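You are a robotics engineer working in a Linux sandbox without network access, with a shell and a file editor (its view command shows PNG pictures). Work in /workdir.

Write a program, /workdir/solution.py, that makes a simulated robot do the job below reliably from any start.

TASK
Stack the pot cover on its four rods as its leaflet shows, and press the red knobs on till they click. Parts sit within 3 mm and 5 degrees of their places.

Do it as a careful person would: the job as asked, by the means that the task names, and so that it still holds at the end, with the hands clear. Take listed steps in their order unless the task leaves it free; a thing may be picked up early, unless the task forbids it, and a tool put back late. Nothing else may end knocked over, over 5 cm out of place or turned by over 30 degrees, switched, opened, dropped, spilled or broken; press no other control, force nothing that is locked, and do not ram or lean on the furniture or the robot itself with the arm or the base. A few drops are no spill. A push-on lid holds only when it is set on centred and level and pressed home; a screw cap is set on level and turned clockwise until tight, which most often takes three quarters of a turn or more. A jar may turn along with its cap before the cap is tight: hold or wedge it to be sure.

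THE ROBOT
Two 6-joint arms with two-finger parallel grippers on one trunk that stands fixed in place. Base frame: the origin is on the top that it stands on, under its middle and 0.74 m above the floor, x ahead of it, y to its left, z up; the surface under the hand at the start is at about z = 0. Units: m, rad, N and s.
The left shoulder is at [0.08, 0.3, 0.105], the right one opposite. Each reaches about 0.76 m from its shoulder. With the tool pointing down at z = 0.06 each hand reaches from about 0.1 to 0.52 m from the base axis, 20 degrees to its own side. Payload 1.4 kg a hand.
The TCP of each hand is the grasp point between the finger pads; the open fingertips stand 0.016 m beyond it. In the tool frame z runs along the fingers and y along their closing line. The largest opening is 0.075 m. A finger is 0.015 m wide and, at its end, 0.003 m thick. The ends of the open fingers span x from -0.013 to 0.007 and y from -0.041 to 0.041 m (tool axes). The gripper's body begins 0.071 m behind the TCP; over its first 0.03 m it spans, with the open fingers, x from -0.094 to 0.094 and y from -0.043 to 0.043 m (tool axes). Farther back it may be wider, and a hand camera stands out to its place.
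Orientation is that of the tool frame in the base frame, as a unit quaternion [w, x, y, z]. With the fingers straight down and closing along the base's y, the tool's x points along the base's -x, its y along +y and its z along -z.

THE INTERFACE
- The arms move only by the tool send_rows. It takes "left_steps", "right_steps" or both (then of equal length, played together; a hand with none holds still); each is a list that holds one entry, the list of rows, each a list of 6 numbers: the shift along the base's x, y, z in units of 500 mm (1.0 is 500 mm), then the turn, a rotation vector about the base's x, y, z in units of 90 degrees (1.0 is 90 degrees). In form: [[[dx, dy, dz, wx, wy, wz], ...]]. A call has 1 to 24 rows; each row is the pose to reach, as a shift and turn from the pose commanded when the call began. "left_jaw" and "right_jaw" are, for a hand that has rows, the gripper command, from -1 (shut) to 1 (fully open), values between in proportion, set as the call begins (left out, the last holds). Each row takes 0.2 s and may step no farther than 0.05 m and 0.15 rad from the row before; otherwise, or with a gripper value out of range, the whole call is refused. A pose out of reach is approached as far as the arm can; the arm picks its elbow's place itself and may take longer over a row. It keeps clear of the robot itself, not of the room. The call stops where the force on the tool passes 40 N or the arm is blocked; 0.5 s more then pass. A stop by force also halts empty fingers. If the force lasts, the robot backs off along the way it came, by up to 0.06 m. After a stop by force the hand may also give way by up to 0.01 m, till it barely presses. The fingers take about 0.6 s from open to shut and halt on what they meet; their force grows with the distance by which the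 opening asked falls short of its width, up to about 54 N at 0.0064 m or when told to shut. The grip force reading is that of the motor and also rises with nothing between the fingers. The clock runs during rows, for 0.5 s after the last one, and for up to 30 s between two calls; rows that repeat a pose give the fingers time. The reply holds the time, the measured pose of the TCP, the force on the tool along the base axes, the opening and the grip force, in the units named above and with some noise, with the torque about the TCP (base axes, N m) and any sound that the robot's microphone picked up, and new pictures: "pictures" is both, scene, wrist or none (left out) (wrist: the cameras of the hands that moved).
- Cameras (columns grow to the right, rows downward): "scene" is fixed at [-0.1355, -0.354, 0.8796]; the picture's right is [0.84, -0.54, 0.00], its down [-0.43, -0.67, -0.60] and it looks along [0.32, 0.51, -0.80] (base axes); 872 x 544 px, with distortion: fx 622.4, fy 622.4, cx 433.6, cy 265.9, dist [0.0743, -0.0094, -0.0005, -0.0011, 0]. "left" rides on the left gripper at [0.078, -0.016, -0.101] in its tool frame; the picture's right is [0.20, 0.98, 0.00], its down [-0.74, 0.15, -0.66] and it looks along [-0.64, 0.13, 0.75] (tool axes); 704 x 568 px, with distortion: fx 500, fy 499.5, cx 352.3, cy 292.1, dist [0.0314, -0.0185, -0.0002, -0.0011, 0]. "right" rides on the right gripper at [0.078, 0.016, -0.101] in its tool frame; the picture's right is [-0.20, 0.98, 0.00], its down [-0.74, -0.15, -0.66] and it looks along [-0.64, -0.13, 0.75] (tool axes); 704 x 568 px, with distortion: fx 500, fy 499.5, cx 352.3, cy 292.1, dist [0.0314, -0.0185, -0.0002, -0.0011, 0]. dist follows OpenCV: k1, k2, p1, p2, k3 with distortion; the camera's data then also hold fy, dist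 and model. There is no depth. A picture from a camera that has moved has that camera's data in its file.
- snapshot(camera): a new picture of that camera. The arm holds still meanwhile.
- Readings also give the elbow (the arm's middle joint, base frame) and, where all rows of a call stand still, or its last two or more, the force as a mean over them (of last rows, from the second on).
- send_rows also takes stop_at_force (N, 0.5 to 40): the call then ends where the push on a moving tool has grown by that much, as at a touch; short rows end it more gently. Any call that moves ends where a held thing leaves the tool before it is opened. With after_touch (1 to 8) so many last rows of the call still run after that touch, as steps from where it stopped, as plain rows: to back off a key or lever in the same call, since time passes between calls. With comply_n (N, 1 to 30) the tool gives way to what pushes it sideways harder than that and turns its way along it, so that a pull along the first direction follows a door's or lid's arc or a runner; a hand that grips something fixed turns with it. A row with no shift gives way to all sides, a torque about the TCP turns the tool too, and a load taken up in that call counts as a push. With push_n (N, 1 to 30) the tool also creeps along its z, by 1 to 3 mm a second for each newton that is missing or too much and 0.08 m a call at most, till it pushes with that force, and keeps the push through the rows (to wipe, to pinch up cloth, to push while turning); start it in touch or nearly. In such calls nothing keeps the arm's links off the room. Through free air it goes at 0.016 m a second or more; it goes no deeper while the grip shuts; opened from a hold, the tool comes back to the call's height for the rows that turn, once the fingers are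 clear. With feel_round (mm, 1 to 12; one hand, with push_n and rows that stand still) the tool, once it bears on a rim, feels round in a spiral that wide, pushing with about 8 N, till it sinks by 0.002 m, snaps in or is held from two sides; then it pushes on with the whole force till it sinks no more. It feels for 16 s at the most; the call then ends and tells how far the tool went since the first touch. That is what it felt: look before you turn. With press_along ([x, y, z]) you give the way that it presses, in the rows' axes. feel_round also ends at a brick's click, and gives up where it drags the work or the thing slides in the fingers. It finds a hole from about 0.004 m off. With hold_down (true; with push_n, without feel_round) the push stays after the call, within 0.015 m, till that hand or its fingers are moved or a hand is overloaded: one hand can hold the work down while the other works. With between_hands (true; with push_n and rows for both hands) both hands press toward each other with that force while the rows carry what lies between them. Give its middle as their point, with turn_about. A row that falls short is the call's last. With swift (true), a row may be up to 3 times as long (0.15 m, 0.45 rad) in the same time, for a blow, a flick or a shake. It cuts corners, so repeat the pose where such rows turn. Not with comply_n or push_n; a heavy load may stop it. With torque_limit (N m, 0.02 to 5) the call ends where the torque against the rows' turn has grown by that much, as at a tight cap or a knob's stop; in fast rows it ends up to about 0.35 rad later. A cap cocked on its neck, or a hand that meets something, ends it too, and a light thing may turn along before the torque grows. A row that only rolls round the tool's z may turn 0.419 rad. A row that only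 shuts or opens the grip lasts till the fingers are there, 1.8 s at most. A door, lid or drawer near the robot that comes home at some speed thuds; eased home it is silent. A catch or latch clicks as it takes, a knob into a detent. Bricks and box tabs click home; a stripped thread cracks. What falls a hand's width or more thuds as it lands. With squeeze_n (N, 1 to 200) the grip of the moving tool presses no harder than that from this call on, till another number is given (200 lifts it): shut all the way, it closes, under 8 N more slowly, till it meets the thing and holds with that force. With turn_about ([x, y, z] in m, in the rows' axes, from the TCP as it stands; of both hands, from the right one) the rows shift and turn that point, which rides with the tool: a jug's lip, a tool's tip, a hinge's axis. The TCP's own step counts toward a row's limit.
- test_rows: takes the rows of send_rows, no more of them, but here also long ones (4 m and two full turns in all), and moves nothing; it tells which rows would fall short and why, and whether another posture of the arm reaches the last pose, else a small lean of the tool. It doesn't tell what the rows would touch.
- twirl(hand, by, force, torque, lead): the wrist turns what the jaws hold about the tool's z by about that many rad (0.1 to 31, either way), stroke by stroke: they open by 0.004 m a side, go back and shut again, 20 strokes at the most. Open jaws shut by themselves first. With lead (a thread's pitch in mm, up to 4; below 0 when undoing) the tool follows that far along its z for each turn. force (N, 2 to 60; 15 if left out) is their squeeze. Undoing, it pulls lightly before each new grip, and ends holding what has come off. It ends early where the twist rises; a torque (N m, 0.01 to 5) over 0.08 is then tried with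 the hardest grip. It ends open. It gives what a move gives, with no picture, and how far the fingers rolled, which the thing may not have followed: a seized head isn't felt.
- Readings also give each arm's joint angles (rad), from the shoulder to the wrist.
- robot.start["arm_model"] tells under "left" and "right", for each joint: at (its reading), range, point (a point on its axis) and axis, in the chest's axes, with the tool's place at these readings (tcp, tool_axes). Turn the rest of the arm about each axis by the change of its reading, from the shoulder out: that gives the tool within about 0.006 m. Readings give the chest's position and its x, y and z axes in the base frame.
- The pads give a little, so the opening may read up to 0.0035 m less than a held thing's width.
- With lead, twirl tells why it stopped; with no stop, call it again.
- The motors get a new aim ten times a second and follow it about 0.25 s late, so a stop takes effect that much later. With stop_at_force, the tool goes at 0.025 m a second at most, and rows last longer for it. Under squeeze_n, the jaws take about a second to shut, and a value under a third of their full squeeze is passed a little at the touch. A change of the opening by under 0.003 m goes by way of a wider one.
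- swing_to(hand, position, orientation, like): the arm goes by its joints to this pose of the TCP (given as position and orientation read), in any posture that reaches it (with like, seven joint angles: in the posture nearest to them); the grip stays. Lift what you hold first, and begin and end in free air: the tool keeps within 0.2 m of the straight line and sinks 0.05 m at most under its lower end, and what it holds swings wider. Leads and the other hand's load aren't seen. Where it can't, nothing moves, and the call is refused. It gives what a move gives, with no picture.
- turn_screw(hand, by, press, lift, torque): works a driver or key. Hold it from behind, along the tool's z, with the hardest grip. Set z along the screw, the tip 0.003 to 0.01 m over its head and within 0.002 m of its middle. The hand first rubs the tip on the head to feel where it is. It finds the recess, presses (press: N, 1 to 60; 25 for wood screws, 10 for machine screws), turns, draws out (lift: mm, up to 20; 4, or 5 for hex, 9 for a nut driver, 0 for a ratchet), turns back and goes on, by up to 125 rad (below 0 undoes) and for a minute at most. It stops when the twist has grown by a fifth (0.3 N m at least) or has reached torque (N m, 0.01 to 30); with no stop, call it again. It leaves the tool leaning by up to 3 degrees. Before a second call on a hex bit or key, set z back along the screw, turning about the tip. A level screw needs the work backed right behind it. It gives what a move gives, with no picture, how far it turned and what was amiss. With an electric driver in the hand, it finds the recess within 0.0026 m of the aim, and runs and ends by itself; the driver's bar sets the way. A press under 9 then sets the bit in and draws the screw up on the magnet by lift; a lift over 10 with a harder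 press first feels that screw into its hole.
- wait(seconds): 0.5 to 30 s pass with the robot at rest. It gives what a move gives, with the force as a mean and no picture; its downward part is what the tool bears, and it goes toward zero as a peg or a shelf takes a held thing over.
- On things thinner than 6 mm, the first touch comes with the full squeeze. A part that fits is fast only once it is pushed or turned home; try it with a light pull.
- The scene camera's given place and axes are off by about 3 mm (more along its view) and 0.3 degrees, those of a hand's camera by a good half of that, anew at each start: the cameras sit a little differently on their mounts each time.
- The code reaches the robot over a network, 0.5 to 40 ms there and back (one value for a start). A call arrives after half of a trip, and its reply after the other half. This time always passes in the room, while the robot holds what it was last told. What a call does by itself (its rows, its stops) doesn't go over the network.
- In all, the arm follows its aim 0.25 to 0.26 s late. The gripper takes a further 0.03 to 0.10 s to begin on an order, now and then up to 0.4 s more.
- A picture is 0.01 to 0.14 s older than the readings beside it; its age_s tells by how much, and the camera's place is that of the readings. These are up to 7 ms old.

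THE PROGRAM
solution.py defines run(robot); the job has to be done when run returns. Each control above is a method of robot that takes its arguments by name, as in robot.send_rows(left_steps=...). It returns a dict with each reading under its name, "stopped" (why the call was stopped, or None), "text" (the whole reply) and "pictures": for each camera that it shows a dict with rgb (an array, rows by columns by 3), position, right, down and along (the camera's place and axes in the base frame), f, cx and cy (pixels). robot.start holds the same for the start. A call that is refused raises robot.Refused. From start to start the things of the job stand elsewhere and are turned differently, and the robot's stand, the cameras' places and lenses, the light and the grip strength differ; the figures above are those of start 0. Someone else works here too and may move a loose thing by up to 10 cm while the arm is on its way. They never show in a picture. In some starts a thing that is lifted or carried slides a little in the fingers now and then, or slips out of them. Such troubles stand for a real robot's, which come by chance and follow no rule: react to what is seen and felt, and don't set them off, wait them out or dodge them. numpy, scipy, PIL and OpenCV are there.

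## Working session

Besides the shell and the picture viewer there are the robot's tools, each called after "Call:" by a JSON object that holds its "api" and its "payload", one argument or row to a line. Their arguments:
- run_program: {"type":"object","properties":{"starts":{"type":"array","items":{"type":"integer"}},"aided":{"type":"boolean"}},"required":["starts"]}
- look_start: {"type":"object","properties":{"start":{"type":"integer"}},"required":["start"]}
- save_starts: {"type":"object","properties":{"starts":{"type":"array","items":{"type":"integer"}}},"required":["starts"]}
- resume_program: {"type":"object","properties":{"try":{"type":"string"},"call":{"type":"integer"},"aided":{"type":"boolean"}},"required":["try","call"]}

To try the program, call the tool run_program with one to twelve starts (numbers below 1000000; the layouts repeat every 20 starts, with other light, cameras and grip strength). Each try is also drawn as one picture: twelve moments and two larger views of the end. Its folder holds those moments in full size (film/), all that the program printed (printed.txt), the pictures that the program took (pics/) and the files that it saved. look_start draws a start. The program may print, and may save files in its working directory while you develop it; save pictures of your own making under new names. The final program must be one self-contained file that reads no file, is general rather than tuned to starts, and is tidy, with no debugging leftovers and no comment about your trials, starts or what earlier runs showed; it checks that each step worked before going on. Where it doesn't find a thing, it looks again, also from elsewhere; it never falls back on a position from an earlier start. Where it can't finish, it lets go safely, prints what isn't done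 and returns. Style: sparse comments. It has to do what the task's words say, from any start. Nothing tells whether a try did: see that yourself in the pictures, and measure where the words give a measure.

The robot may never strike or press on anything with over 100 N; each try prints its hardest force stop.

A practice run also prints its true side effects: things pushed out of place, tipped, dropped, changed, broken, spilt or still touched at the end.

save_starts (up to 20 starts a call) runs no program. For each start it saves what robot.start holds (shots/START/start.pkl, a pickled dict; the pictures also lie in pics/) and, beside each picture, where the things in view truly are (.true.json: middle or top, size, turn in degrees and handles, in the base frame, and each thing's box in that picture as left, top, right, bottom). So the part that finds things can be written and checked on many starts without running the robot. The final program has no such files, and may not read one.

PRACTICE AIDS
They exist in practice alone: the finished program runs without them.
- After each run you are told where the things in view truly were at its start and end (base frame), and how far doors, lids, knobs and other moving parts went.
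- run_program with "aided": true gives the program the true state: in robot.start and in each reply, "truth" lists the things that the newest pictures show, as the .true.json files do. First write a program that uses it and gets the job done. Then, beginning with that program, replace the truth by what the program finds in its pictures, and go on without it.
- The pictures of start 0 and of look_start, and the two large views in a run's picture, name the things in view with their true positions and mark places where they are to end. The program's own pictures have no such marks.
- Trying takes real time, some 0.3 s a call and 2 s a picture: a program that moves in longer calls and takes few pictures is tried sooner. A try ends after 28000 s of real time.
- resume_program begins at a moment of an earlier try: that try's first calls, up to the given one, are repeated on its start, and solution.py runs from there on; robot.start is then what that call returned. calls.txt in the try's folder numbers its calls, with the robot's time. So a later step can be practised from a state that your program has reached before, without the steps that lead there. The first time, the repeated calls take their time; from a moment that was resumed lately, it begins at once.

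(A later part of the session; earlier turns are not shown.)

```bash
cd /workdir && cat src/40_floor.py src/45_parts.py
```

```text
# ---------------------------------------------------------------- the cover's floor

def flat_edges():
    near, far, top = BRACKET
    edges = [segment([s * GROOVE, -FLOOR_HALF, FLOOR_TOP], [s * GROOVE, FLOOR_HALF, FLOOR_TOP], 26, DARK_LINE)
             for s in (-1, 1)]
    for c, d in zip(CORNERS, np.roll(CORNERS, 1, 0)):
        edges.append(segment([*c * FLOOR_HALF, FLOOR_TOP], [*d * FLOOR_HALF, FLOOR_TOP], 30))
        edges.append(segment([*BOARD_MIDDLE + c * BOARD_HALF, BOARD_TOP],
                             [*BOARD_MIDDLE + d * BOARD_HALF, BOARD_TOP], 90 if c[0] == d[0] else 40))
        for way in (1, -1):
            a, b, e = (c * np.array(p)[::way] for p in ([far, far], [far, near], [FLOOR_HALF + 0.002, near]))
            edges += [segment([*a, top], [*b, top], 6), segment([*b, top], [*e, top], 2)]
    return np.vstack(edges)


SIGHTED = 0.42
FLAT_EDGES = flat_edges()
FLOOR_BOX = Box.spanning([-FLOOR_HALF, -FLOOR_HALF, -0.05], [FLOOR_HALF, FLOOR_HALF, FLOOR_TOP])
ROD_BOXES = [Box.spanning([*c * ROD_SPAN - ROD_RADIUS, 0], [*c * ROD_SPAN + ROD_RADIUS, ROD_TOP])
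             for c in CORNERS]
FLOOR_SOLIDS = np.array([box.corners() for box in [FLOOR_BOX] + ROD_BOXES])


def floor_outline(eye):
    edges = [FLAT_EDGES[~hidden_by(FLOOR_SOLIDS, eye, FLAT_EDGES[:, :3])]]
    for c in CORNERS * ROD_SPAN:
        toward = unit(eye[:2] - c)
        s = min(ROD_RADIUS / np.linalg.norm(eye[:2] - c), 0.99)
        for side in (-1, 1):
            e = c + ROD_RADIUS * (s * toward + side * np.sqrt(1 - s * s) * toward[::-1] * [-1, 1])
            edges.append(segment([*e, FLOOR_TOP + 0.003], [*e, ROD_TOP - 0.005], 22))
        edges.append(ring([*c, ROD_TOP], ROD_TIP_RADIUS, 8))
    return np.vstack(edges)


class Plan:
    """A grid over the table, to lay pictures flat on."""

    def __init__(self, cell, low=(0.0, -0.72), high=(0.66, 0.72)):
        self.cell, self.low = cell, np.array(low)
        axes = [np.arange(a, b, cell) for a, b in zip(low, high)]
        self.xy = np.stack(np.meshgrid(*axes, indexing='ij'), -1)

    def flatten(self, view, image, z):
        points = np.dstack([self.xy, np.full(self.xy.shape[:2], z)])
        return sample(image, view.project(points)), view.frames(points, 3)

    def along(self, values, offsets):
        """For each cell, the mean of the values at these offsets from it."""
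        cells = np.round(np.asarray(offsets) / self.cell).astype(int)
        r = np.abs(cells).max()
        padded = np.pad(values, r)
        h, w = values.shape
        return sum(padded[r + i:r + i + h, r + j:r + j + w] for i, j in cells) / len(cells)


def find_floor(view):
    """Looks for a light square on a dark board on a light table. Gives the evidence for it and its pose."""
    plan = Plan(0.004)
    red = cv2.GaussianBlur(np.log(view.image[..., 0] + 10), (0, 0), 1.0)
    layers = []
    for z, middle, half, way in ((FLOOR_TOP, 0, FLOOR_HALF, -1), (BOARD_TOP, BOARD_MIDDLE, BOARD_HALF, 1)):
        flat, inside = plan.flatten(view, red, z)
        slope = np.stack(np.gradient(cv2.GaussianBlur(flat, (0, 0), 1.0)), -1) * inside[..., None]
        layers.append((way * slope, middle, half))
    found = []
    for yaw in np.arange(-24, 25, 2) * DEG:
        R = about(Z, yaw)[:2, :2]
        score = 0
        for slope, middle, half in layers:
            for c, d in zip(CORNERS, np.roll(CORNERS, 1, 0)):
                rise = np.clip(slope @ (R @ (c + d) / 2) / 0.12, -0.3, 1)
                score = score + plan.along(rise, (middle + np.linspace(c, d, 24) * half) @ R.T)
        best = np.unravel_index(score.argmax(), score.shape)
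        found.append((score[best], shift([*plan.xy[best], 0]) @ about(Z, yaw)))
    cov = np.diag([0.01, 0.01, 0.003, 0.003, 0.003, 0.03]) ** 2
    fits = [Fit([view], floor_outline, pose, pose, cov + view.doubt(pose[:3, 3]),
                np.maximum(np.array([10, 7, 5, 3, 2, 1]) * view.scale(pose[:3, 3]) / 1000, 2))
            for _, pose in sorted(found, key=lambda f: -f[0])[:3]]
    best = max(fits, key=lambda fit: fit.match)
    floor = shift([*best.pose[:2, 3], 0]) @ about(Z, np.arctan2(best.pose[1, 0], best.pose[0, 0]))
    return (best.match - 0.3) * best.count, floor


def locate_camera(view, floor, cov, solids=()):
    """Corrects the view's pose by the floor's edges. Gives the pose seen and its information, or None."""
    expected = view.pose
    frame = inv(expected) @ floor

    def outline(eye):
        eye = carry(inv(frame), [eye])[0]
        edges = floor_outline(eye)
        covered = hidden_by(solids, carry(floor, [eye])[0], carry(floor, edges[:, :3]), 0.001)
        return placed(frame, edges[~covered])

    edges, _ = edges_in_view(view, outline, expected)
    if len(edges) < 60:
        return None
    depth = np.median(np.linalg.norm(edges[:, :3] - view.eye, axis=1))
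    doubt = view.focal[0] * np.sqrt(np.trace(cov[3:, 3:]) + np.trace(cov[:3, :3]) / depth ** 2)
    starts, reaches = [expected], (5, 3, 2, 2)
    if doubt > 3:
        axis, found = expected[:3, 2], []
        rolls = int(2.5 * np.sqrt(axis @ cov[3:, 3:] @ axis) / 0.03)
        for roll in np.arange(-rolls, rolls + 1) * 0.03:
            rolled = nudged(expected, np.r_[0, 0, 0, roll * axis])
            edges, _ = edges_in_view(view, outline, rolled)
            middle = view.project(edges[:, :3]).mean(0)
            for score, move in view.best_shifts(edges, min(2.5 * doubt + 6, 110)):
                swing = np.cross(view.rays(middle), view.rays(middle + move))
                found.append((score, nudged(rolled, np.r_[0, 0, 0, swing])))
        starts += [pose for _, pose in sorted(found, key=lambda f: -f[0])[:4 if rolls else 1]]
        reaches = (14, 10, 8, 6, 4, 3, 2, 2) if rolls else (8, 6, 4, 3, 2, 2)
    fit = max((Fit([view], outline, start, expected, 4 * cov, reaches) for start in starts), key=lambda f: f.match)
    random = np.random.default_rng(0)
    for k in range(24 if fit.match < 0.6 else 8 * (doubt > 3)):
        start = fit.jolted(random, 4 * cov, (500, 3000)[k % 2])
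        fit = max(fit, Fit([view], outline, start, expected, 4 * cov, (6, 4, 3, 2, 2)), key=lambda f: f.match)
    view.floor_match = fit.match
    if fit.match < SIGHTED or fit.count < 60:
        return None
    view.pose = expected @ inv(fit.pose) @ expected
    unbiased = np.linalg.solve(fit.information + np.eye(6), fit.pull)
    return nudged(view.pose, -unbiased), fit.information
# ---------------------------------------------------------------- slats and knobs

KNOB_RADIUS = 0.013
KNOB_HALF = 0.0135
KNOB_PROFILE = ((0.013, 0.0), (0.013, 0.014), (0.011, 0.021), (0.0063, 0.0255), (0.0001, 0.027))
KNOB_HOLE = 0.004


def knob_surface(count):
    return np.vstack([ring([0, 0, z - KNOB_HALF], r, count)[:, :3] for r, z in KNOB_PROFILE])


KNOB_SURFACE = knob_surface(64)


def knob_outline(eye):
    along = unit(-eye)
    across = unit(np.cross(along, [0.36, 0.48, 0.8]))
    flat = (KNOB_SURFACE - eye) @ np.c_[across, np.cross(along, across), along]
    flat = flat[:, :2] / flat[:, 2:]
    hull = cv2.convexHull((1000 * flat).astype(np.float32), returnPoints=False)[:, 0]
    hull = np.r_[hull, hull[0]]
    length = np.r_[0, np.cumsum(np.linalg.norm(np.diff(flat[hull], axis=0), axis=1))]
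    length /= length[-1]
    before, here, after = (np.array([np.interp((np.arange(56) / 56 + d) % 1, length, column)
                                     for column in KNOB_SURFACE[hull].T]).T for d in (-0.01, 0, 0.01))
    edges = [np.c_[here, unit(after - before), np.full(len(here), RED_STEP)]]
    if unit(eye + KNOB_HALF * Z)[2] < -0.15:
        edges.append(ring(-KNOB_HALF * Z, KNOB_HOLE, 12))
    return np.vstack(edges)


SLAT_HOLES = np.array([[x * ROD_SPAN, 0, z * SLAT_HALF[2]] for x, z in CORNERS])
SLAT_EDGES = np.array([np.roll([X, a * Y, b * Z], axis, 1) for axis in range(3) for a, b in CORNERS])


def bar_outline(eye):
    """The visible edges of a slat, with points spaced evenly as seen from the eye."""
    along, a, b = np.moveaxis(SLAT_EDGES, 1, 0)
    corner = (a + b) * SLAT_HALF
    sight_a, sight_b = (np.sum((eye - corner) * face, 1) for face in (a, b))
    inner = (sight_a > 0) & (sight_b > 0)
    on_a = np.where(inner, sight_a < sight_b, (sight_a > 0) != (sight_a + sight_b > 0))[:, None]
    middle = corner - CHAMFER * (on_a * b + (1 - on_a) * a)
    foot, half = along @ eye, along @ SLAT_HALF - CHAMFER
    distance = np.linalg.norm(middle + foot[:, None] * along - eye, axis=1)
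    low, high = np.arctan2(-half - foot, distance), np.arctan2(half - foot, distance)
    span = (high - low) * ((sight_a > 0) | (sight_b > 0)) * np.where(along[:, 0], 1, 2)
    counts = np.ceil(120 * span / max(span.sum(), 1e-6)).astype(int)
    k = np.repeat(np.arange(len(counts)), counts)
    share = (np.cumsum(counts)[k] - np.arange(len(k)) - 0.5) / counts[k]
    offset = foot[k] + distance[k] * np.tan(low[k] + share * (high - low)[k])
    return np.c_[middle[k] + offset[:, None] * along[k], along[k], np.full(len(k), STEP)]


def slat_outline(eye):
    holes = [ring(hole, HOLE_RADIUS, 14 if np.linalg.norm(eye - hole) > 0.11 else 28) for hole in SLAT_HOLES
             if unit(eye - hole)[2] * np.sign(hole[2]) > 0.15]
    return np.vstack([bar_outline(eye)] + holes)


def balance(view, world):
    """Takes out of the view's colours the cast that the grey board shows."""
    grid = np.array(list(itertools.product(np.linspace(-0.95, 0.95, 20), np.linspace(-0.97, 0.97, 45))))
    points = carry(world.floor, np.c_[BOARD_MIDDLE + grid * BOARD_HALF, np.full(len(grid), BOARD_TOP)])
    points = points[view.shows(points, world.screens(), 0.008)]
    if len(points) > 20:
        grey = np.median(sample(view.image, view.project(points)), 0) + 1
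        gain = np.clip(BOARD_TINT * grey[1] / grey, 0.82, 1.2)
        unclipped = np.clip((254 - view.image) / 15, 0, 1)
        view.colours = np.minimum(view.image * (1 + (gain - 1) * unclipped), 255).astype(np.float32)


def likeness(rgb, kind):
    """From 0 to 1, how well colours match a kind of part."""
    r, g, b = rgb[..., 0], rgb[..., 1], rgb[..., 2]
    if kind == 'red':
        margin = np.minimum((r - g) / (r + 12) - 0.33, (r + b - 2 * g) / (r + 12) - 0.2)
    elif kind == 'yellow':
        margin = np.minimum((2 * g - b - r) / (r + 12) - 0.11, (r - g) / (r + 12) + 0.08)
    elif kind == 'blue':
        margin = (b - r) / (b + 12) - 0.22
    else:
        most = np.maximum(np.maximum(r, g), b)
        margin = np.minimum(0.18 - (most - np.minimum(np.minimum(r, g), b)) / (most + 12), (most - 70) / 200)
    return np.clip(0.5 + margin / 0.14, 0, 1)


@functools.cache
def part_skin(is_knob):
    return knob_surface(12) if is_knob else skin([Box(np.eye(4), SLAT_HALF).corners()], 0.011)


class Part:
    def __init__(self, kind, pose, match=0.0, sharpness=0.0):
        self.kind, self.pose = kind, pose
        self.match, self.sharpness = match, sharpness
        self.is_knob = kind == 'red'
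        self.name = 'knob' if self.is_knob else kind + ' slat'
        self.half = np.array([KNOB_RADIUS, KNOB_RADIUS, KNOB_HALF]) if self.is_knob else SLAT_HALF
        self.outline = knob_outline if self.is_knob else slat_outline
        self.failures = []
        self.certain = True

    @property
    def skin(self):
        return part_skin(self.is_knob)

    def box(self):
        return Box(self.pose, self.half)

    def tilt(self):
        return np.arccos(np.clip(self.pose[2, 2] if self.is_knob else abs(self.pose[2, 2]), -1, 1))

    def colour_share(self, view, solids=()):
        """How much of it the view shows, and how much of that has its colour."""
        grid = np.array(list(itertools.product(np.linspace(-1, 1, 3 if self.is_knob else 15), (-1, 0, 1), (-1, 1))))
        points = carry(self.pose, grid * self.half * ([0.45] * 3 if self.is_knob else [0.95, 0.5, 0.5]))
        seen = view.shows(points, solids)
        if not seen.any():
            return 0.0, 0.0
        return seen.mean(), likeness(sample(view.colours, view.project(points[seen])), self.kind).mean()


def face_up(part):
    """The part's frame, for a slat turned so that z is its uppermost face, and whether that has the holes."""
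    if part.is_knob:
        return part.pose, True
    frames = part.pose @ about(X, np.arange(4) * np.pi / 2)
    k = frames[:, 2, 2].argmax()
    return frames[k], k % 2 == 0


def levelled(part):
    up = face_up(part)[0][:3, 2]
    return nudged(part.pose, np.r_[0, 0, 0, unit(np.cross(up, Z)) * angle_between(up, Z)])


def hole_evidence(view, pose, holes, solids):
    """Above 0 where the view shows dark holes at these places on the pose's z faces, below 0 where it shows none."""
    total = 0.0
    eye = carry(inv(pose), [view.eye])[0]
    for hole in holes:
        points = carry(pose, np.vstack([ring(hole, r, 10)[:, :3] for r in (0.0018, 0.009)]))
        breadth = unit(eye - hole)[2] * np.sign(hole[2]) * 2 * HOLE_RADIUS * view.scale(points[0])
        if breadth > 1.5 and view.shows(points[:10], solids).all():
            light = sample(view.image, view.project(points)) + 10
            ratio = (np.median(light[:10], 0) / np.median(light[10:], 0)).min()
            total += min(breadth, 10) * np.clip((0.84 - ratio) / 0.14, -1, 1)
    return total


def rested(world, pose, points):
    points = carry(pose, points)
    return shift((world.ground(points) - points[:, 2]).max() * Z) @ pose


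def sighted(view, pose, pixel):
    """The pose moved, at its own height, to where the pixel shows it."""
    return shift(view.at_height(pixel, pose[2, 3]) - pose[:3, 3]) @ pose


def leanings(world, pose, points):
    """The pose lying level and, where it overhangs the board's edge, leaning from it."""
    poses = [rested(world, pose, points)]
    local = carry(inv(world.floor) @ pose, points)[:, :2] - BOARD_MIDDLE
    outside = np.abs(local) - BOARD_HALF
    if outside.max(1).min() < 0.004 and outside.mean(0).max() > -0.008:
        k = outside.mean(0).argmax()
        edge = np.cross(Z, world.floor[:3, k] * np.sign(local[0, k]))
        reach = outside[:, k].max()
        angle = np.arcsin(min(BOARD_TOP / max(reach, 1e-3), 0.55))
        poses += [rested(world, nudged(pose, np.r_[0, 0, 0, angle * edge]), points),
                  shift(-BOARD_TOP * Z * (poses[0][2, 3] > 0.02)) @ poses[0]]
    return poses


def unrest(world, poses, points):
    """How far poses are from lying on the ground: sunk into it, or with no support on one side."""
    points = carry(poses, points)
    height = np.minimum.reduce([points[..., 2], world.board().distance(points), world.cover()[0].distance(points)])
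    sides = (points[0] - poses[0, :3, 3]) @ ring([0, 0, 0], 1, 8)[:, :3].T > -0.004
    support = np.where(sides, height[..., None], np.inf).min(1).max(1)
    return np.maximum(support, 0) + np.maximum(-height.min(1), 0)


def grounded(view, world, part):
    """Slides the part along the line of sight to where it rests. False if it then does not."""
    ray = part.pose[:3, 3] - view.eye
    blur = 0.002 + np.sqrt(view.doubt(part.pose[:3, 3])[2, 2])
    steps = np.linspace(-3, 3, 31)
    poses = shift(steps[:, None] * ray * (0.004 + 0.02 * np.linalg.norm(ray))) @ part.pose
    cost = steps ** 2 + (unrest(world, poses, part.skin) / blur) ** 2
    if cost.min() > 12:
        return False
    part.pose = poses[cost.argmin()]
    if face_up(part)[0][2, 2] > np.cos(3.5 * DEG):
        part.pose = levelled(part)
    poses = shift(np.linspace(-0.005, 0.005, 21)[:, None] * Z) @ part.pose
    part.pose = poses[(unrest(world, poses, part.skin) - 0.1 * poses[:, 2, 3]).argmin()]
    return True


def slat_guesses(view, world, kind):
    """Places and headings at which a bar of the kind's colour stands out."""
    plan = Plan(0.004)
    if kind == 'white':
        image, z = np.log(view.image.min(2) + 20), 0.035
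    else:
        image, z = likeness(view.colours, kind), 0.024
    flat, inside = plan.flatten(view, cv2.GaussianBlur(image, (0, 0), 1.0), z)
    rim = np.min([plan.along(flat, [offset]) for offset in ring([0, 0, 0], 0.0095, 8)[:, :2]], 0)
    holes = np.tanh(4 * np.maximum(ndimage.maximum_filter(rim - flat, 3), 0))
    flat = cv2.GaussianBlur(flat, (0, 0), 0.8)
    yaws, scores = np.arange(0, 180, 6) * DEG, []
    for yaw in yaws:
        u, v = about(Z, yaw)[:2, :2].T
        line = plan.along(flat, np.linspace(-0.018, 0.018, 5)[:, None] * u)
        bar = plan.along(line, [-0.007 * v, 0 * v, 0.007 * v])
        sides = [plan.along(line, [s * (0.022 if kind == 'white' else 0.03) * v]) for s in (-1, 1)]
        rise = np.minimum(bar - sides[0], bar - sides[1]) + 0.15 * (2 * bar - sides[0] - sides[1])
        ends = plan.along(flat, [0.075 * u, -0.075 * u]) - plan.along(flat, [0.092 * u, -0.092 * u])
        drilled = np.minimum(plan.along(holes, [ROD_SPAN * u]), plan.along(holes, [-ROD_SPAN * u]))
        scores.append(plan.along(np.tanh(2 * rise), [-0.055 * u, 0 * u, 0.055 * u]) + 0.4 * np.tanh(2 * ends) + drilled)
    best = np.max(scores, 0) * inside * world.likely(plan.xy) ** 0.3
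    peaks = np.argwhere((best == ndimage.maximum_filter(best, 13)) & (best > 0.25))
    peaks = sorted(map(tuple, peaks), key=lambda p: -best[p])
    guesses = [shift([*plan.xy[p], z]) @ about(Z, yaws[np.argmax([s[p] for s in scores])]) for p in peaks]
    spine = np.linspace(-0.07, 0.07, 9)[:, None] * X
    leaflet = [world.leaflet().corners()]
    return [g for g in guesses if view.shows(carry(g, spine), leaflet).mean() > 0.5][:6 if kind == 'white' else 4]


def sharpness(view, fit):
    """About the inverse of the fit's error in millimetres."""
    middle = fit.pose[:3, 3]
    return fit.share ** 2 / (1000 / view.scale(middle) + 100 * np.sqrt(np.trace(view.doubt(middle)[:3, :3])))


def fit_bar(view, kind, starts, cov, reaches, solids):
    """Fits of a slat's edges from the best places round the starting poses, the best fit first."""
    found = []
    for pose in starts:
        edges, _ = edges_in_view(view, bar_outline, pose, solids)
        if len(edges) > 25:
            for score, move in view.best_shifts(edges, 0.016 * view.scale(pose[:3, 3]), 3):
                moved = sighted(view, pose, view.project(pose[:3, 3]) + move)
                found.append((score + 0.3 * Part(kind, moved).colour_share(view, solids)[1], moved))
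    fits = [Fit([view], bar_outline, pose, pose, cov, reaches, solids)
            for _, pose in sorted(found, key=lambda f: -f[0])[:max(9, len(starts) // 2)]]
    return sorted(fits, key=lambda fit: -fit.match)


def fit_slat(view, world, kind, starts, solids):
    """The slat that best explains the edges round the starting poses, or None. It may lean on something."""
    cov = np.diag([0.012, 0.012, 0.002, 0.05, 0.05, 0.08]) ** 2 + view.doubt(starts[0][:3, 3])
    pixels = view.scale(starts[0][:3, 3]) / 1000
    reaches = np.maximum(np.array([4, 3, 2, 1.5, 1, 1]) * pixels, 2)
    starts = [nudged(start, np.r_[0, 0, 0, 0, 0, yaw * DEG]) @ about(X, roll * DEG)
              for start in starts for yaw, roll in ((-4, 0), (0, 0), (4, 0), (-2, 90), (2, 90))]
    fits = fit_bar(view, kind, starts, cov, reaches, solids)
    if not fits or fits[0].match < (0.35 if kind == 'white' else 0.2):
        return None
    pose = fits[0].pose
    if fits[0].match < 0.68 and pixels > 1 and Part(kind, pose).colour_share(view, solids)[1] > 0.7:
        level = face_up(Part(kind, levelled(Part(kind, pose))))[0]
        starts = [rested(world, level @ about(Y, pitch) @ about(X, roll * DEG), part_skin(False))
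                  for roll in range(-30, 46, 15) for pitch in (-0.18, -0.09, 0, 0.09, 0.18)]
        starts = [sighted(view, start, view.project(pose[:3, 3])) for start in starts]
        for fit in fit_bar(view, kind, starts, 3 * cov, reaches, solids)[:1]:
            pose = fit.pose if fit.match > max(fits[0].match + 0.08, 0.55) else pose
    rolled = pose @ about(X, np.pi / 2)
    evidence = [hole_evidence(view, p, SLAT_HOLES, solids) for p in (pose, rolled)]
    pose = (pose, rolled)[int(evidence[1] > evidence[0])]
    fit = Fit([view], slat_outline, pose, pose, cov, reaches[2:], solids)
    colours = [Part(name, fit.pose).colour_share(view, solids)[1] for name in LAYERS[:3]]
    part = Part(LAYERS[np.argmax(np.multiply(colours, [1.5, 1.5, 1]))], fit.pose, fit.match, sharpness(view, fit))
    rests = grounded(view, world, part)
    part.info = (fit.match, fit.share, *evidence, max(colours), rests)  # DBG
    part.certain = max(evidence) > 2 or part.kind != 'white'
    if not part.certain and world.leaflet().distance(part.pose[:3, 3]) < 0.03:
        return None
    odd = not rests or face_up(part)[0][2, 2] < np.cos(32 * DEG)
    needed = 0.45 + 0.2 * (1 - fit.share) + 0.1 * (max(evidence) < 2) + 0.1 * (not part.certain) + 0.22 * odd
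    return part if fit.match > needed and fit.share > 0.5 and max(evidence) > -2 and max(colours) > 0.45 else None


def knob_guesses(view, world):
    """Middles of the red blobs that have a knob's size."""
    red = (likeness(view.colours, 'red') > 0.5).astype(np.uint8)
    red = ndimage.binary_fill_holes(cv2.morphologyEx(cv2.medianBlur(red, 3), cv2.MORPH_CLOSE, np.ones((9, 9))))
    depth = cv2.distanceTransform(np.pad(red, 1).astype(np.uint8), cv2.DIST_L2, 5)[1:-1, 1:-1].copy()
    blob, guesses = np.argwhere(red)[:, ::-1], []
    while depth.max() > 3:
        v, u = np.unravel_index(depth.argmax(), depth.shape)
        radius = depth[v, u]
        cv2.circle(depth, (int(u), int(v)), int(1.3 * radius) + 1, 0, -1)
        spot = view.at_height([u, v], BOARD_TOP + KNOB_HALF)
        expected = KNOB_RADIUS * view.scale(spot)
        if 0.55 < radius / expected < 1.6 and world.open_to_parts(spot[:2]):
            middle = np.array([u, v])
            for _ in range(3):
                middle = blob[np.linalg.norm(blob - middle, axis=1) < 1.2 * expected].mean(0)
            guesses.append(middle)
    return guesses


def fit_knob(view, world, middle, solids):
    """The knob, upright, leaning or lying, that best explains the blob round a pixel."""
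    spot = view.at_height(middle, world.ground(view.at_height(middle, BOARD_TOP + KNOB_HALF)) + KNOB_HALF)
    pixels = view.scale(spot) / 1000
    reaches = np.maximum(np.array([4, 3, 2, 1.2, 0.8, 0.8]) * pixels, 2)
    starts = [(np.eye(4), np.eye(3) * 1e-5, 0.06)]
    for heading in about(Z, np.arange(0, 360, 30) * DEG):
        swing = heading[:3, :3] @ np.diag([0.002, 0.1, 0.3]) ** 2 @ heading[:3, :3].T
        starts.append((heading @ about(Y, 97 * DEG), swing, 0))
        if pixels > 1.5:
            starts.append((heading @ about(Y, 40 * DEG), swing, -0.05))
    ray, fits = view.rays(middle), []
    for rotation, swing, bias in starts:
        cov = view.doubt(spot) + block_diag(0.003 ** 2 * np.eye(3) + 0.015 ** 2 * np.outer(ray, ray), swing)
        fit = Fit([view], knob_outline, shift(spot) @ rotation, shift(spot) @ rotation, cov, reaches, solids)
        fits.append((fit.match + bias + 0.015 * hole_evidence(view, fit.pose, [-KNOB_HALF * Z], solids), fit))
    fit = max(fits, key=lambda f: f[0])[1]
    part = Part('red', fit.pose, fit.match, sharpness(view, fit))
    rests = grounded(view, world, part)
    colour = part.colour_share(view, solids)[1]
    part.info = (fit.match, fit.share, fits[0][1].match, colour, rests)  # DBG
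    return part if fit.match > (0.45 if rests else 0.7) and fit.share > 0.5 and colour > 0.6 else None


def lengthwise(part, pose):
    """The pose and, for a slat, the same shifted along its length, where its long edges would look alike."""
    steps = [0] if part.is_knob else sorted(range(-14, 15), key=abs)
    return pose @ shift(0.007 * np.outer(steps, X))


def refit(view, part, starts, cov, solids=()):
    """The best fit of a part that is expected near the first of the poses, or else near another."""
    pixels = view.scale(starts[0][:3, 3]) / 1000
    reaches = np.maximum(np.array([4, 3, 2, 1.5, 1, 0.7, 0.7]) * pixels, 2)
    fits = [Fit([view], part.outline, starts[0], starts[0], cov, reaches[3:], solids)]
    fits += [Fit([view], part.outline, pose, pose, cov, reaches, solids) for pose in starts]
    enough = max(0.8 * fits[0].count, 12)
    return max(fits, key=lambda f: f.match * min(f.count / enough, 1) - min(3 * apart(f.pose, starts[0]), 0.12))


def fit_held(view, part, tool, in_hand, usual_match):
    """Fits a part between the pads. Where that is worse than usual, it tries poses that a slide could give."""
    def merit(fit):
        d = gap(prior, fit.pose)
        return fit.match * min(fit.count / enough, 1) - min(0.002 * d @ inv(slide) @ d, 0.2)

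    axes, prior = np.kron(np.eye(2), tool[:3, :3]), tool @ in_hand
    spread = 0.001 * np.array([5, 1, 4, 4, 60, 4] if part.is_knob else [5, 2, 4, 12, 100, 12])
    slide, loose = (axes @ np.diag(spread * [k, 1, k, 1, k, 1]) ** 2 @ axes.T for k in (1, 5))
    fit = Fit([view], part.outline, prior, prior, slide, (6, 4, 3, 3))
    if fit.match > usual_match - 0.03:
        return fit
    random, enough = np.random.default_rng(0), max(0.8 * fit.count, 12)
    fit = max(fit, refit(view, part, lengthwise(part, prior), loose), key=merit)
    for k in range(250):
        if k >= 100 and fit.match > 0.68:
            break
        if k < 24 or k % 5 < 1 + 2 * (fit.match < 0.68):
            start = nudged(prior, np.linalg.cholesky((1 + k % 3) * slide) @ random.normal(size=6))
            reaches = (24, 16, 11, 8, 6, 4, 3, 3)
        else:
            start, reaches = fit.jolted(random, slide / 2, (1000, 300, 30)[k % 3]), (11, 8, 6, 4, 3, 3)[k % 4:]
        fit = max(fit, Fit([view], part.outline, start, prior, loose, reaches), key=merit)
    return fit


def find_parts(view, world, kinds=LAYERS):
    solids = world.screens(world.loose)
    found = [fit_knob(view, world, guess, solids) for guess in knob_guesses(view, world)]
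    found += [fit_slat(view, world, part.kind, [part.pose], solids) for part in world.loose
              if not part.is_knob and part.colour_share(view, solids)[0] > 0.5]
    for kind in sorted(set(kinds) - {'red'}):
        for guess in slat_guesses(view, world, kind):
            middle = view.project(guess[:3, 3] - (0.012 if kind == 'white' else 0) * Z)
            starts = [sighted(view, pose, middle) for pose in leanings(world, guess, part_skin(False))]
            found.append(fit_slat(view, world, kind, starts, solids))
    parts = []
    for part in sorted(filter(None, found), key=lambda p: -p.match):
        if all(other.box().distance(part.pose[:3, 3]) > 0.004 for other in parts + world.stacked):
            parts.append(part)
    return parts
```

```bash
cd /workdir && cat src/50_world.py src/60_arm.py
```

```text
# ---------------------------------------------------------------- the robot's shape and the room

def slab(x0, y0, z0, x1, y1, z1):
    """Corners of the solid between a rectangle at z0 and another at z1."""
    return np.array([[(x0, x1)[k][i], (y0, y1)[k][j], (z0, z1)[k]]
                     for i, j, k in itertools.product((0, 1), repeat=3)], float)


# Sections through a finger: z, x from, x to, thickness.
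FINGER = ((0.016, -0.004, 0.004, 0.003), (0.005, -0.0125, 0.005, 0.005), (-0.02, -0.032, 0.005, 0.0095),
          (-0.044, -0.060, 0.006, 0.018), (-0.057, -0.094, 0.006, 0.026), (-0.071, -0.094, 0.006, 0.026))


def hand_solids(opening, side):
    """The fingers, the body, the camera's stalk and the camera, in the tool frame."""
    w, y = opening / 2, -0.016 * side
    finger = [slab(a[1:3], (w, w + a[3]), a[0], b[1:3], (w, w + b[3]), b[0]) for a, b in zip(FINGER, FINGER[1:])]
    rest = [Box.spanning([-0.088, -0.044, -0.095], [0.0, 0.044, -0.065]),
            Box.spanning([-0.02, y / 2 - 0.012, -0.125], [0.075, y / 2 + 0.012, -0.106]),
            Box.spanning([0.068, y - 0.016, -0.126], [0.103, y + 0.016, -0.092])]
    return np.array([part * [1, s, 1] for part in finger for s in (1, -1)] + [box.corners() for box in rest])


def skin(solids, spacing):
    """Points over the faces of the solids."""
    points = []
    for a, b, c, d in np.asarray(solids)[:, FACES].reshape(-1, 4, 3):
        u, v = (np.linspace(0, 1, int(max(np.linalg.norm(e), np.linalg.norm(f)) / spacing) + 2)
                for e, f in ((b - a, c - d), (d - a, c - b)))
        u, v = u[:, None, None], v[None, :, None]
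        points.append(((a + u * (b - a)) * (1 - v) + (d + u * (c - d)) * v).reshape(-1, 3))
    return np.unique(np.vstack(points).round(5), axis=0)


@functools.cache
def hand_skin(opening, side):
    return skin(hand_solids(opening, side), 0.013)


def beam(a, b, radius):
    along = unit(b - a)
    across = unit(np.cross(along, Z) + 1e-6 * Y)
    pose = shift((a + b) / 2)
    pose[:3, :3] = np.c_[along, across, np.cross(along, across)]
    return Box(pose, [np.linalg.norm(b - a) / 2 + radius, radius, radius])


def distance_to_segment(points, a, b):
    d = (b - a)[..., None, :]
    offset = points - a[..., None, :]
    t = np.clip(np.sum(offset * d, -1) / np.sum(d * d, -1), 0, 1)
    return np.linalg.norm(offset - t[..., None] * d, axis=-1)


def clearance(points, radii, boxes, cap=0.04):
    """For each set of points, the least distance to the table top and the boxes."""
    points = points.astype(np.float32)
    room = np.minimum((points[..., 2] - radii).min(-1), cap)
    low, high = points.min(1) - np.max(radii), points.max(1) + np.max(radii)
    for box in boxes:
        corners = box.corners()
        near = np.maximum(corners.min(0) - high, low - corners.max(0)).max(1) < room
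        if near.any():
            room[near] = np.minimum(room[near], (box.distance(points[near]) - radii).min(-1))
    return room


class World:
    """What is known of the room: the fixtures, the loose parts and the parts in place."""

    MAST = [Box.spanning([-0.3, -0.055, 0], [0.055, 0.055, 0.12]),
            Box.spanning([-0.3, -0.04, 0], [0.03, 0.04, 1.0])]

    def __init__(self):
        self.floor = None
        self.loose = []
        self.stacked = []

    def board(self):
        return Box.spanning([*BOARD_MIDDLE - BOARD_HALF, -0.1], [*BOARD_MIDDLE + BOARD_HALF, BOARD_TOP], self.floor)

    def leaflet(self):
        foot = self.floor @ shift([BOARD_MIDDLE[0] + BOARD_HALF[0] + 0.004, 0, 0]) @ about(Y, 25 * DEG)
        return Box.spanning([0, -0.29, -0.02], [0.1, 0.29, 0.30], foot)

    def walls(self):
        return [Box.spanning([-1, TABLE_HALF, 0], [1, 1, 1], self.floor),
                Box.spanning([TABLE_END, -1, 0], [1, 1, 1], self.floor)]

    def cover(self):
        return [Box(self.floor @ box.pose, box.half) for box in [FLOOR_BOX] + ROD_BOXES]

    def parts(self, without=()):
        return [part.box() for part in self.loose + self.stacked if part not in without]

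    def obstacles(self, without=()):
        if self.floor is None:
            return self.MAST
        return self.MAST + self.walls() + [self.board(), self.leaflet()] + self.cover() + self.parts(without)

    def screens(self, without=()):
        return [box.corners() for box in self.cover() + self.parts(without) + self.MAST[:1] + [self.leaflet()]]

    def ground(self, points):
        local = (points[..., :2] - self.floor[:2, 3]) @ self.floor[:2, :2]
        return np.maximum(BOARD_TOP * (np.abs(local - BOARD_MIDDLE) < BOARD_HALF).all(-1),
                          FLOOR_TOP * (np.abs(local) < FLOOR_HALF).all(-1))

    def open_to_parts(self, xy):
        """False off the table and behind the leaflet's foot, where its drawings would pass for parts."""
        local = (xy - self.floor[:2, 3]) @ self.floor[:2, :2]
        behind = local[..., 0] > BOARD_MIDDLE[0] + BOARD_HALF[0] + 0.015
        return ~behind & (xy[..., 0] > -0.05) & (np.abs(local[..., 1]) < TABLE_HALF)

    def likely(self, xy):
        """From 0 to 1, how likely places are to have a part: those on and round the board are."""
        off_board = self.board().distance(np.concatenate([xy, 0 * xy[..., :1]], -1))
        return np.exp(-np.maximum(off_board - 0.08, 0) / 0.04) * self.open_to_parts(xy)

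    def free_seats(self, kind):
        """Where parts of a kind are still to go. The floor's grooves run along its y."""
        layer = LAYERS.index(kind)
        bottom = FLOOR_TOP + 2 * layer * SLAT_HALF[2]
        if kind == 'red':
            poses = [shift([*corner * ROD_SPAN, bottom + KNOB_HALF]) for corner in CORNERS]
        else:
            poses = [about(Z, (layer + 1) * np.pi / 2) @ shift([0, side * ROD_SPAN, bottom + SLAT_HALF[2]])
                     for side in (-1, 1)]
        return [Part(kind, pose) for pose in self.floor @ np.array(poses)
                if all(apart(pose, part.pose) > 0.01 for part in self.stacked)]
# ---------------------------------------------------------------- an arm

OPEN = 0.075
CLEAR = 0.03
SLIDE_ROOM = 0.02
LINK_RADII = (0.042, 0.040, 0.050, 0.036, 0.040, 0.032, 0.036)


class Trouble(Exception):
    """A step did not go as it should."""


class Arm:
    def __init__(self, robot, name, world):
        self.robot, self.name, self.world = robot, name, world
        self.side = 1 if name == 'left' else -1
        self.chain = Chain(robot.start['arm_model'][name], np.array(robot.start['chest position']))
        self.calibration = Calibration(self.chain)
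        self.other = None
        self.held = self.in_hand = self.as_gripped = self.hold_match = None
        self.lost = None
        self.clicked = False
        self.way_out = []
        self.q = np.zeros(6)
        self.read(robot.start)
        self.command = self.reading
        self.calibration.note_mount(inv(self.reading) @ given_pose(robot.start['pictures'][name]))
        self.outlook = View(robot.start['pictures'][name], None, None, [])
        self.rest = np.array([0, -0.35, 1.75, 1.45, 0, 0])

    def read(self, reply):
        self.time = reply['time_s']
        self.reading = self.chain.pose(self.chain.angles(reply[self.name + '_joint angles']))
        self.reading[:3, 3] = reply[self.name + '_position']
        before, self.q = self.q, self.chain.solve(self.reading)[0]
        self.calibration.note_turn(self.q[0] - before[0])
        self.opening = reply[self.name + '_gripper_width']
        self.force = np.array(reply.get(self.name + '_mean force', reply[self.name + '_force']))  # DBG

    @property
    def pose(self):
        return self.calibration.tool(self.q)

    def bones(self, q):
        """Ends of the links, from the foot to the hand, and of the wrist's motor."""
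        joints = self.chain.joints(q)
        frame = about(Z, q[..., 0]) @ about(Y, q[..., 1:4].sum(-1) - np.pi)
        shoulder, elbow, knuckle, wrist = np.moveaxis(joints, -2, 0)
        crook = elbow + 0.05 * np.cross(unit(knuckle - elbow), frame[..., :3, 1])
        palm = wrist - 0.055 * (frame @ about(X, q[..., 4]))[..., :3, 2]
        foot = np.broadcast_to(self.chain.base * [1, 1, 0], shoulder.shape)
        return [(foot, shoulder), (shoulder, elbow), (elbow, crook), (crook, knuckle), (knuckle, wrist),
                (wrist, palm), (wrist, wrist + 0.07 * frame[..., :3, 0])]

    def links(self, q):
        return [beam(a, b, r) for (a, b), r in zip(self.bones(q), LINK_RADII)]

    def at_rest(self):
        hand = Box.spanning([-0.1, -0.07, -0.13], [0.11, 0.07, 0.02], self.chain.pose(self.rest))
        return self.links(self.rest) + [hand]

    def choose_rest(self):
        """Turns the resting posture as far outward as the walls allow."""
        q = np.array([[self.side * heading, *self.rest[1:]] for heading in np.linspace(0.8, 0, 5)])
        self.rest = q[self.room(q, OPEN, cap=CLEAR).argmax()]

    def solids(self):
        return [box.corners() for box in self.links(self.q)] + list(
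            carry(self.pose, hand_solids(self.opening, self.side)))

    def room(self, q, opening, load=None, without=(), cap=0.04):
        """Clearance of the arm and its load at each of the joint readings, the other arm at rest."""
        local = hand_skin(round(opening, 3), self.side)
        margins = np.clip(0.1 * (FINGER[0][0] - local[:, 2]), 0, 0.005)
        if load is not None:
            local, margins = np.vstack([local, load]), np.r_[margins, np.full(len(load), SLIDE_ROOM)]
        hand = carry(self.calibration.tool(q), local)
        bones = self.bones(q)
        counts = (6, 2, 7, 2, 2, 2)
        balls = np.concatenate([np.linspace(a, b, n + 1, axis=1)[:, 1:] for (a, b), n in zip(bones[1:], counts)], 1)
        boxes = self.world.obstacles(without) + self.other.at_rest()
        own = [distance_to_segment(hand[:, ::4], *bone).min(1) - 0.055 for bone in bones[:2]]
        return np.minimum.reduce([clearance(hand, margins, boxes, cap),
                                  clearance(balls, np.repeat(LINK_RADII[1:], counts) + 0.01, boxes, cap)] + own)

    def crowding(self, tools):
        """How far the hand intrudes on the space round the arms' feet, from which the robot may hold it back."""
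        hand = carry(tools, hand_skin(OPEN, self.side)[::3])
        feet = [distance_to_segment(hand, arm.chain.base - 0.1 * Z, arm.chain.base + 0.06 * Z)
                for arm in (self, self.other)]
        return np.maximum(0.075 - np.min(feet, (0, 2)), 0)

    def load(self):
        return None if self.held is None else carry(self.in_hand, self.held.skin)

    def rows(self, poses):
        return [(gap(self.command, np.array(poses)) / ([0.5] * 3 + [np.pi / 2] * 3)).tolist()]

    def send(self, poses, opening=None, **options):
        """Plays the poses, given as the motors read them."""
        if opening is not None:
            options[self.name + '_jaw'] = float(np.clip(2 * opening / OPEN - 1, -1, 1))
        try:
            reply = self.robot.send_rows(**{self.name + '_steps': self.rows(poses)}, **options)
        except self.robot.Refused as refusal:
            raise Trouble(f'a move was refused: {refusal}') from refusal
        self.read(reply)
        self.other.read(reply)
        self.clicked |= any(word in str(reply.get('heard')) for word in ('snap', 'click'))
        self.command = self.reading if reply['stopped'] else poses[-1]
        if self.held is not None and self.opening < 0.02:
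            name, self.held, self.lost = self.held.name, None, self.pose[:3, 3]
            raise Trouble(f'the {name} has left the fingers')
        return reply

    def follow(self, poses, opening=None):
        """Plays poses through free air. If the arm does not get there, it backs off the way it came."""
        way, fault = np.array([self.command, *poses]), None
        for within in (0.005, 0.008):
            for chunk in np.array_split(poses, -(-len(poses) // 24)):
                fault = fault or self.send(chunk, opening)['stopped']
            miss = gap(way[-1], self.reading)
            if not fault and np.linalg.norm(miss[:3]) < within and np.linalg.norm(miss[3:]) < 7 * within:
                self.command = nudged(self.command, 0.15 * miss)
                return
            trace('  short', mm(miss))  # DBG
            self.command = self.reading
            poses = self.straight(way[-1])
        reached = np.linalg.norm(gap(self.reading, way) * [1, 1, 1, 0.2, 0.2, 0.2], axis=1).argmin()
        self.send(self.straight(way[max(reached - 2, 0)]))
        raise Trouble(f'the {self.name} arm {fault or "fell short"}')

    def spaced(self, corners, steps):
        """Joint readings along a path, in steps of one length or of one for each stretch."""
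        fine = np.vstack([np.linspace(a, b, 25) for a, b in zip(corners, corners[1:])])
        poses = self.chain.pose(fine)
        d = gap(poses[:-1], poses[1:])
        lengths = np.maximum(np.linalg.norm(d[:, :3], axis=1), np.linalg.norm(d[:, 3:], axis=1) / 3)
        rows = np.r_[0, np.cumsum(lengths / np.broadcast_to(steps, len(corners) - 1).repeat(25)[1:])]
        marks = np.linspace(0, rows[-1], int(rows[-1]) + 2)[1:]
        return np.array([np.interp(marks, rows, column) for column in fine.T]).T

    def way_clear(self, q, opening):
        """Joint readings that climb from a tight place into the open."""
        way, room = [q], self.room(q[None], opening, self.load())[0]
        while room < CLEAR and len(way) < 15:
            across = about(Z, way[-1][0])[:3, 1]
            steps = np.array([[*0.012 * unit([x, y, z]), *pitch * across] for x, y, z, pitch
                              in itertools.product((0, -1, 1), (0, -1, 1), (2, 0.4), (0, -0.04, 0.04))])
            options, slack = self.chain.solve(nudged(self.chain.pose(way[-1]), steps))
            rooms = self.room(options, opening, self.load())
            best = (rooms + 0.4 * steps[:, 2] - 0.07 * np.abs(steps[:, 3:] @ across) + np.minimum(slack, 0.04)).argmax()
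            if slack[best] < 0 or rooms[best] < min(room, 0.004):
                break
            way.append(options[best])
            room = rooms[best]
        return way

    def crossing(self, start, goal, opening, detours):
        """The shortest path found that keeps clear, or the clearest one, and by how much it keeps clear."""
        ends = self.room(np.array([start, goal]), opening, self.load())
        random = np.random.default_rng(0)
        paths = [[start, goal]]
        for k in range(detours):
            spread = np.array([0.3, 0.25, 0.25, 0.3, 0.3, 0.5]) * random.uniform(0.1, 1.2)
            lift = np.array([0, -0.35, -0.15, -0.1, 0, 0]) * random.uniform(0.1, 1.5)
            vias = [start + f * (goal - start) + lift + spread * random.normal(size=6)
                    for f in ((0.5,), (0.15, 0.85), (0.0, 1.0))[k % 3]]
            paths.append([start, *np.clip(vias, self.chain.limits[0] + 0.1, self.chain.limits[1] - 0.1), goal])
        best = (None, -np.inf)
        for path in sorted(paths, key=lambda p: np.linalg.norm(np.diff(p, axis=0), axis=1).sum()):
            q = self.spaced(path, 0.02)
            solved, slack = self.chain.solve(self.chain.pose(q))
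            if np.abs(solved - q).max() > 1e-3 or (slack[2:] < 0).any():
                continue
            gone = np.arange(1, len(q) + 1)
            need = np.minimum(CLEAR, np.minimum(ends[0] + 0.003 * gone, ends[1] + 0.003 * gone[::-1])) - 0.005
            spare = (self.room(q, opening, self.load()) - need).min()
            if spare > best[1]:
                best = (path, spare)
            if spare >= 0:
                break
        return best

    def route(self, goal, opening=None):
        """Poses that lead to the joint readings, the more slowly the less room there is."""
        start = np.clip(self.chain.solve(self.command)[0], *self.chain.limits)
        opening = max(self.opening, opening or 0)
        path, spare = self.crossing(start, goal, opening, 0)
        if spare < 0:
            out, back = self.way_clear(start, opening), self.way_clear(goal, opening)
            path, spare = self.crossing(out[-1], back[-1], opening, 120)
            if spare < -0.012:
                raise Trouble(f'no clear way for the {self.name} arm')
            path = out[:-1] + path + back[-2::-1]
        q = np.vstack([start, self.spaced(path, 0.012)])
        room = self.room(q, opening, self.load())
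        if room.min() < min(room[0], room[-1], 0.006) - 0.003:
            raise Trouble(f'no clear way for the {self.name} arm')
        return self.chain.pose(self.spaced(q, np.clip(room[1:] + 0.008, 0.014, 0.042)))

    def travel(self, goal, opening=None):
        self.other.park()
        self.follow(self.route(goal, opening), opening)

    def go(self, true, opening=None):
        self.travel(self.calibration.solve(true)[0], opening)

    def go_near(self, true):
        self.travel(self.way_clear(self.calibration.solve(true)[0], self.opening)[-1])

    def park(self):
        if np.abs(self.rest - self.q).max() > 0.05:
            self.follow(self.route(self.rest))

    def straight(self, *aims, step=0.02):
        poses = []
        for start, aim in zip((self.command,) + aims, aims):
            d = gap(start, aim)
            count = int(max(np.linalg.norm(d[:3]), np.linalg.norm(d[3:]) / 3) / step) + 1
            poses += [nudged(start, d * k / count) for k in range(1, count + 1)]
        return np.array(poses)

    def aim(self, true):
        return self.chain.pose(self.calibration.solve(true)[0])

    def glide(self, *way, step=0.02):
        self.follow(self.straight(*map(self.aim, way), step=step))

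    def settle(self, true, within):
        """Leads the command on until friction lets the tool reach the pose."""
        for _ in range(4):
            miss = gap(self.reading, self.aim(true))
            trace('  settle', mm(miss))  # DBG
            if np.linalg.norm(miss[:2]) < within and np.abs(miss[2:] * [0.3, 0.04, 0.04, 0.07]).max() < within:
                return
            self.send(self.straight(nudged(self.command, miss)))

    def ease(self, way, force, tries=3):
        """Moves slowly along poses. False if a push of that force halts the tool short of the last."""
        for _ in range(tries):
            before = self.reading
            aims = [nudged(self.command, gap(self.reading, self.aim(true))) for true in way]
            reply = self.send(self.straight(*aims, step=0.01), stop_at_force=force)
            trace('  ease', mm(gap(self.pose, way[-1])), self.force)  # DBG
            if apart(self.pose, way[-1]) < (0.002 if reply['stopped'] else 0.004):
                return True
            if apart(before, self.reading) < 0.002:
                break
        return False

    def grip(self, opening):
        self.send([self.command], opening)

    def hold(self, part, in_hand):
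        self.held, self.in_hand, self.as_gripped, self.hold_match = part, in_hand, in_hand, np.inf

    def release(self, opening):
        self.held = None
        self.grip(opening)

    def withdraw(self):
        """Leaves a tight place by the way that led there."""
        way = [pose for pose in self.way_out if pose[2, 3] > self.pose[2, 3] + 0.003]
        if way:
            self.glide(*way, step=0.014)
        self.way_out = []

    def recover(self):
        for _ in range(3):
            try:
                if self.held is not None:
                    self.send([self.command])
                self.withdraw()
                return
            except Trouble as trouble:
                print(f'Trouble: {trouble}.')
        self.way_out = []

    def in_the_way(self, camera):
        """The solids of the robot and its load that a camera on this hand, at this pose, may have before it."""
        tool = camera @ inv(self.calibration.mount())
        boxes = self.links(self.q)[:2] + ([Box(tool @ self.in_hand, self.held.half)] if self.held else [])
        return (self.other.solids() + list(carry(tool, hand_solids(self.opening, self.side)[:-2]))
                + [box.corners() for box in boxes])

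    def picture(self):
        picture = self.send([self.command], pictures='wrist')['pictures'][self.name]
        given = given_pose(picture)
        self.calibration.note_mount(inv(self.reading) @ given)
        pose, cov = self.calibration.expect(given)
        return View(picture, pose, cov, self.in_the_way(pose))

    def preview(self, q, camera):
        """The outlook that the open hand's camera would have at these joint readings."""
        self.outlook.pose = camera
        self.outlook.robot = [box.corners() for box in self.other.at_rest() + self.links(q)[:2]]
        self.outlook.robot += list(carry(camera @ inv(self.calibration.mount()), hand_solids(OPEN, self.side)[:-2]))
        return self.outlook

    def look(self):
        """A view from the hand. It checks the hold and, where it shows the floor, improves the calibration."""
        view = self.picture()
        pose = view.pose  # DBG
        if self.held is not None:
            view.robot.pop()
            self.check_hold(view)
            view.robot = self.in_the_way(view.pose)
        seen = locate_camera(view, self.world.floor, view.cov, [box.corners() for box in self.world.parts()])
        if seen is not None:
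            before = self.calibration.mount()
            self.calibration.learn(view.given, *seen)
            if self.held is not None:
                self.in_hand = self.calibration.mount() @ inv(before) @ self.in_hand
            view.robot, view.cov = self.in_the_way(view.pose), self.calibration.expect(view.given)[1]
        balance(view, self.world)
        trace('  look', len(Rec.now.views), self.name, seen is not None, round(view.floor_match, 2), mm(gap(pose, view.pose)))  # DBG
        keep_view(view, self.world, self.name, self)  # DBG
        return view

    def check_hold(self, view):
        """Measures how the part lies in the fingers."""
        tool = view.pose @ inv(self.calibration.mount())
        fit = fit_held(view, self.held, tool, self.in_hand, self.hold_match)
        trace('  in hand', fit.match, fit.share, mm(gap(self.in_hand, inv(tool) @ fit.pose)))  # DBG
        if fit.match < 0.45:
            return
        self.in_hand, self.hold_match = inv(tool) @ fit.pose, max(fit.match, 0.68)
        if self.held.is_knob:
            # A knob's size tells its distance poorly, so the grip is trusted unless the knob visibly moved.
            ray = unit(gap(self.calibration.mount(), self.in_hand)[:3])
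            back = gap(self.in_hand, self.as_gripped)[:3]
            doubt = max(0.001, 0.6 * np.linalg.norm(np.cross(back, ray)))
            self.in_hand = shift(ray * (back @ ray) / (1 + (doubt / 0.002) ** 2)) @ self.in_hand

    def viewpoints(self, target, distances, bearing=(0, -0.27, 1)):
        """Joint readings from which the camera sees the target past the fingers, and its poses."""
        bearing = unit(bearing)
        aside = about(unit(np.cross(bearing, Z)), angle_between(bearing, Z))
        ways = [(slant, azimuth) for slant in range(0, 49, 12) for azimuth in range(0, 360, 30 if slant else 360)]
        rays = np.array([about(Z, a * DEG) @ about(Y, s * DEG) @ about(Z, -a * DEG) @ DOWN for s, a in ways])
        frames = (rays[:, None] @ about(Z, np.arange(0, 360, 15) * DEG)).reshape(-1, 4, 4)
        cameras = np.concatenate([shift(target) @ frames @ shift(-d * Z) @ aside for d in distances])
        q, slack = self.calibration.solve(cameras @ inv(self.calibration.mount()), 0)
        usable = (slack > 0.12) & (np.abs(q[:, 4]) < 0.9)
        return q[usable], cameras[usable]

    def effort(self, q, start=None):
        return np.abs((q - (self.q if start is None else start)) * [1.3, 1, 1, 1, 1, 0.8]).max(-1)

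    def first_clear(self, q, cost, need=0.03):
        order = np.argsort(cost)
        for batch in np.array_split(order, len(order) // 30 + 1):
            if len(batch):
                clear = batch[self.room(q[batch], OPEN, self.load()) >= need]
                if len(clear):
                    return clear[0]
        return None
```

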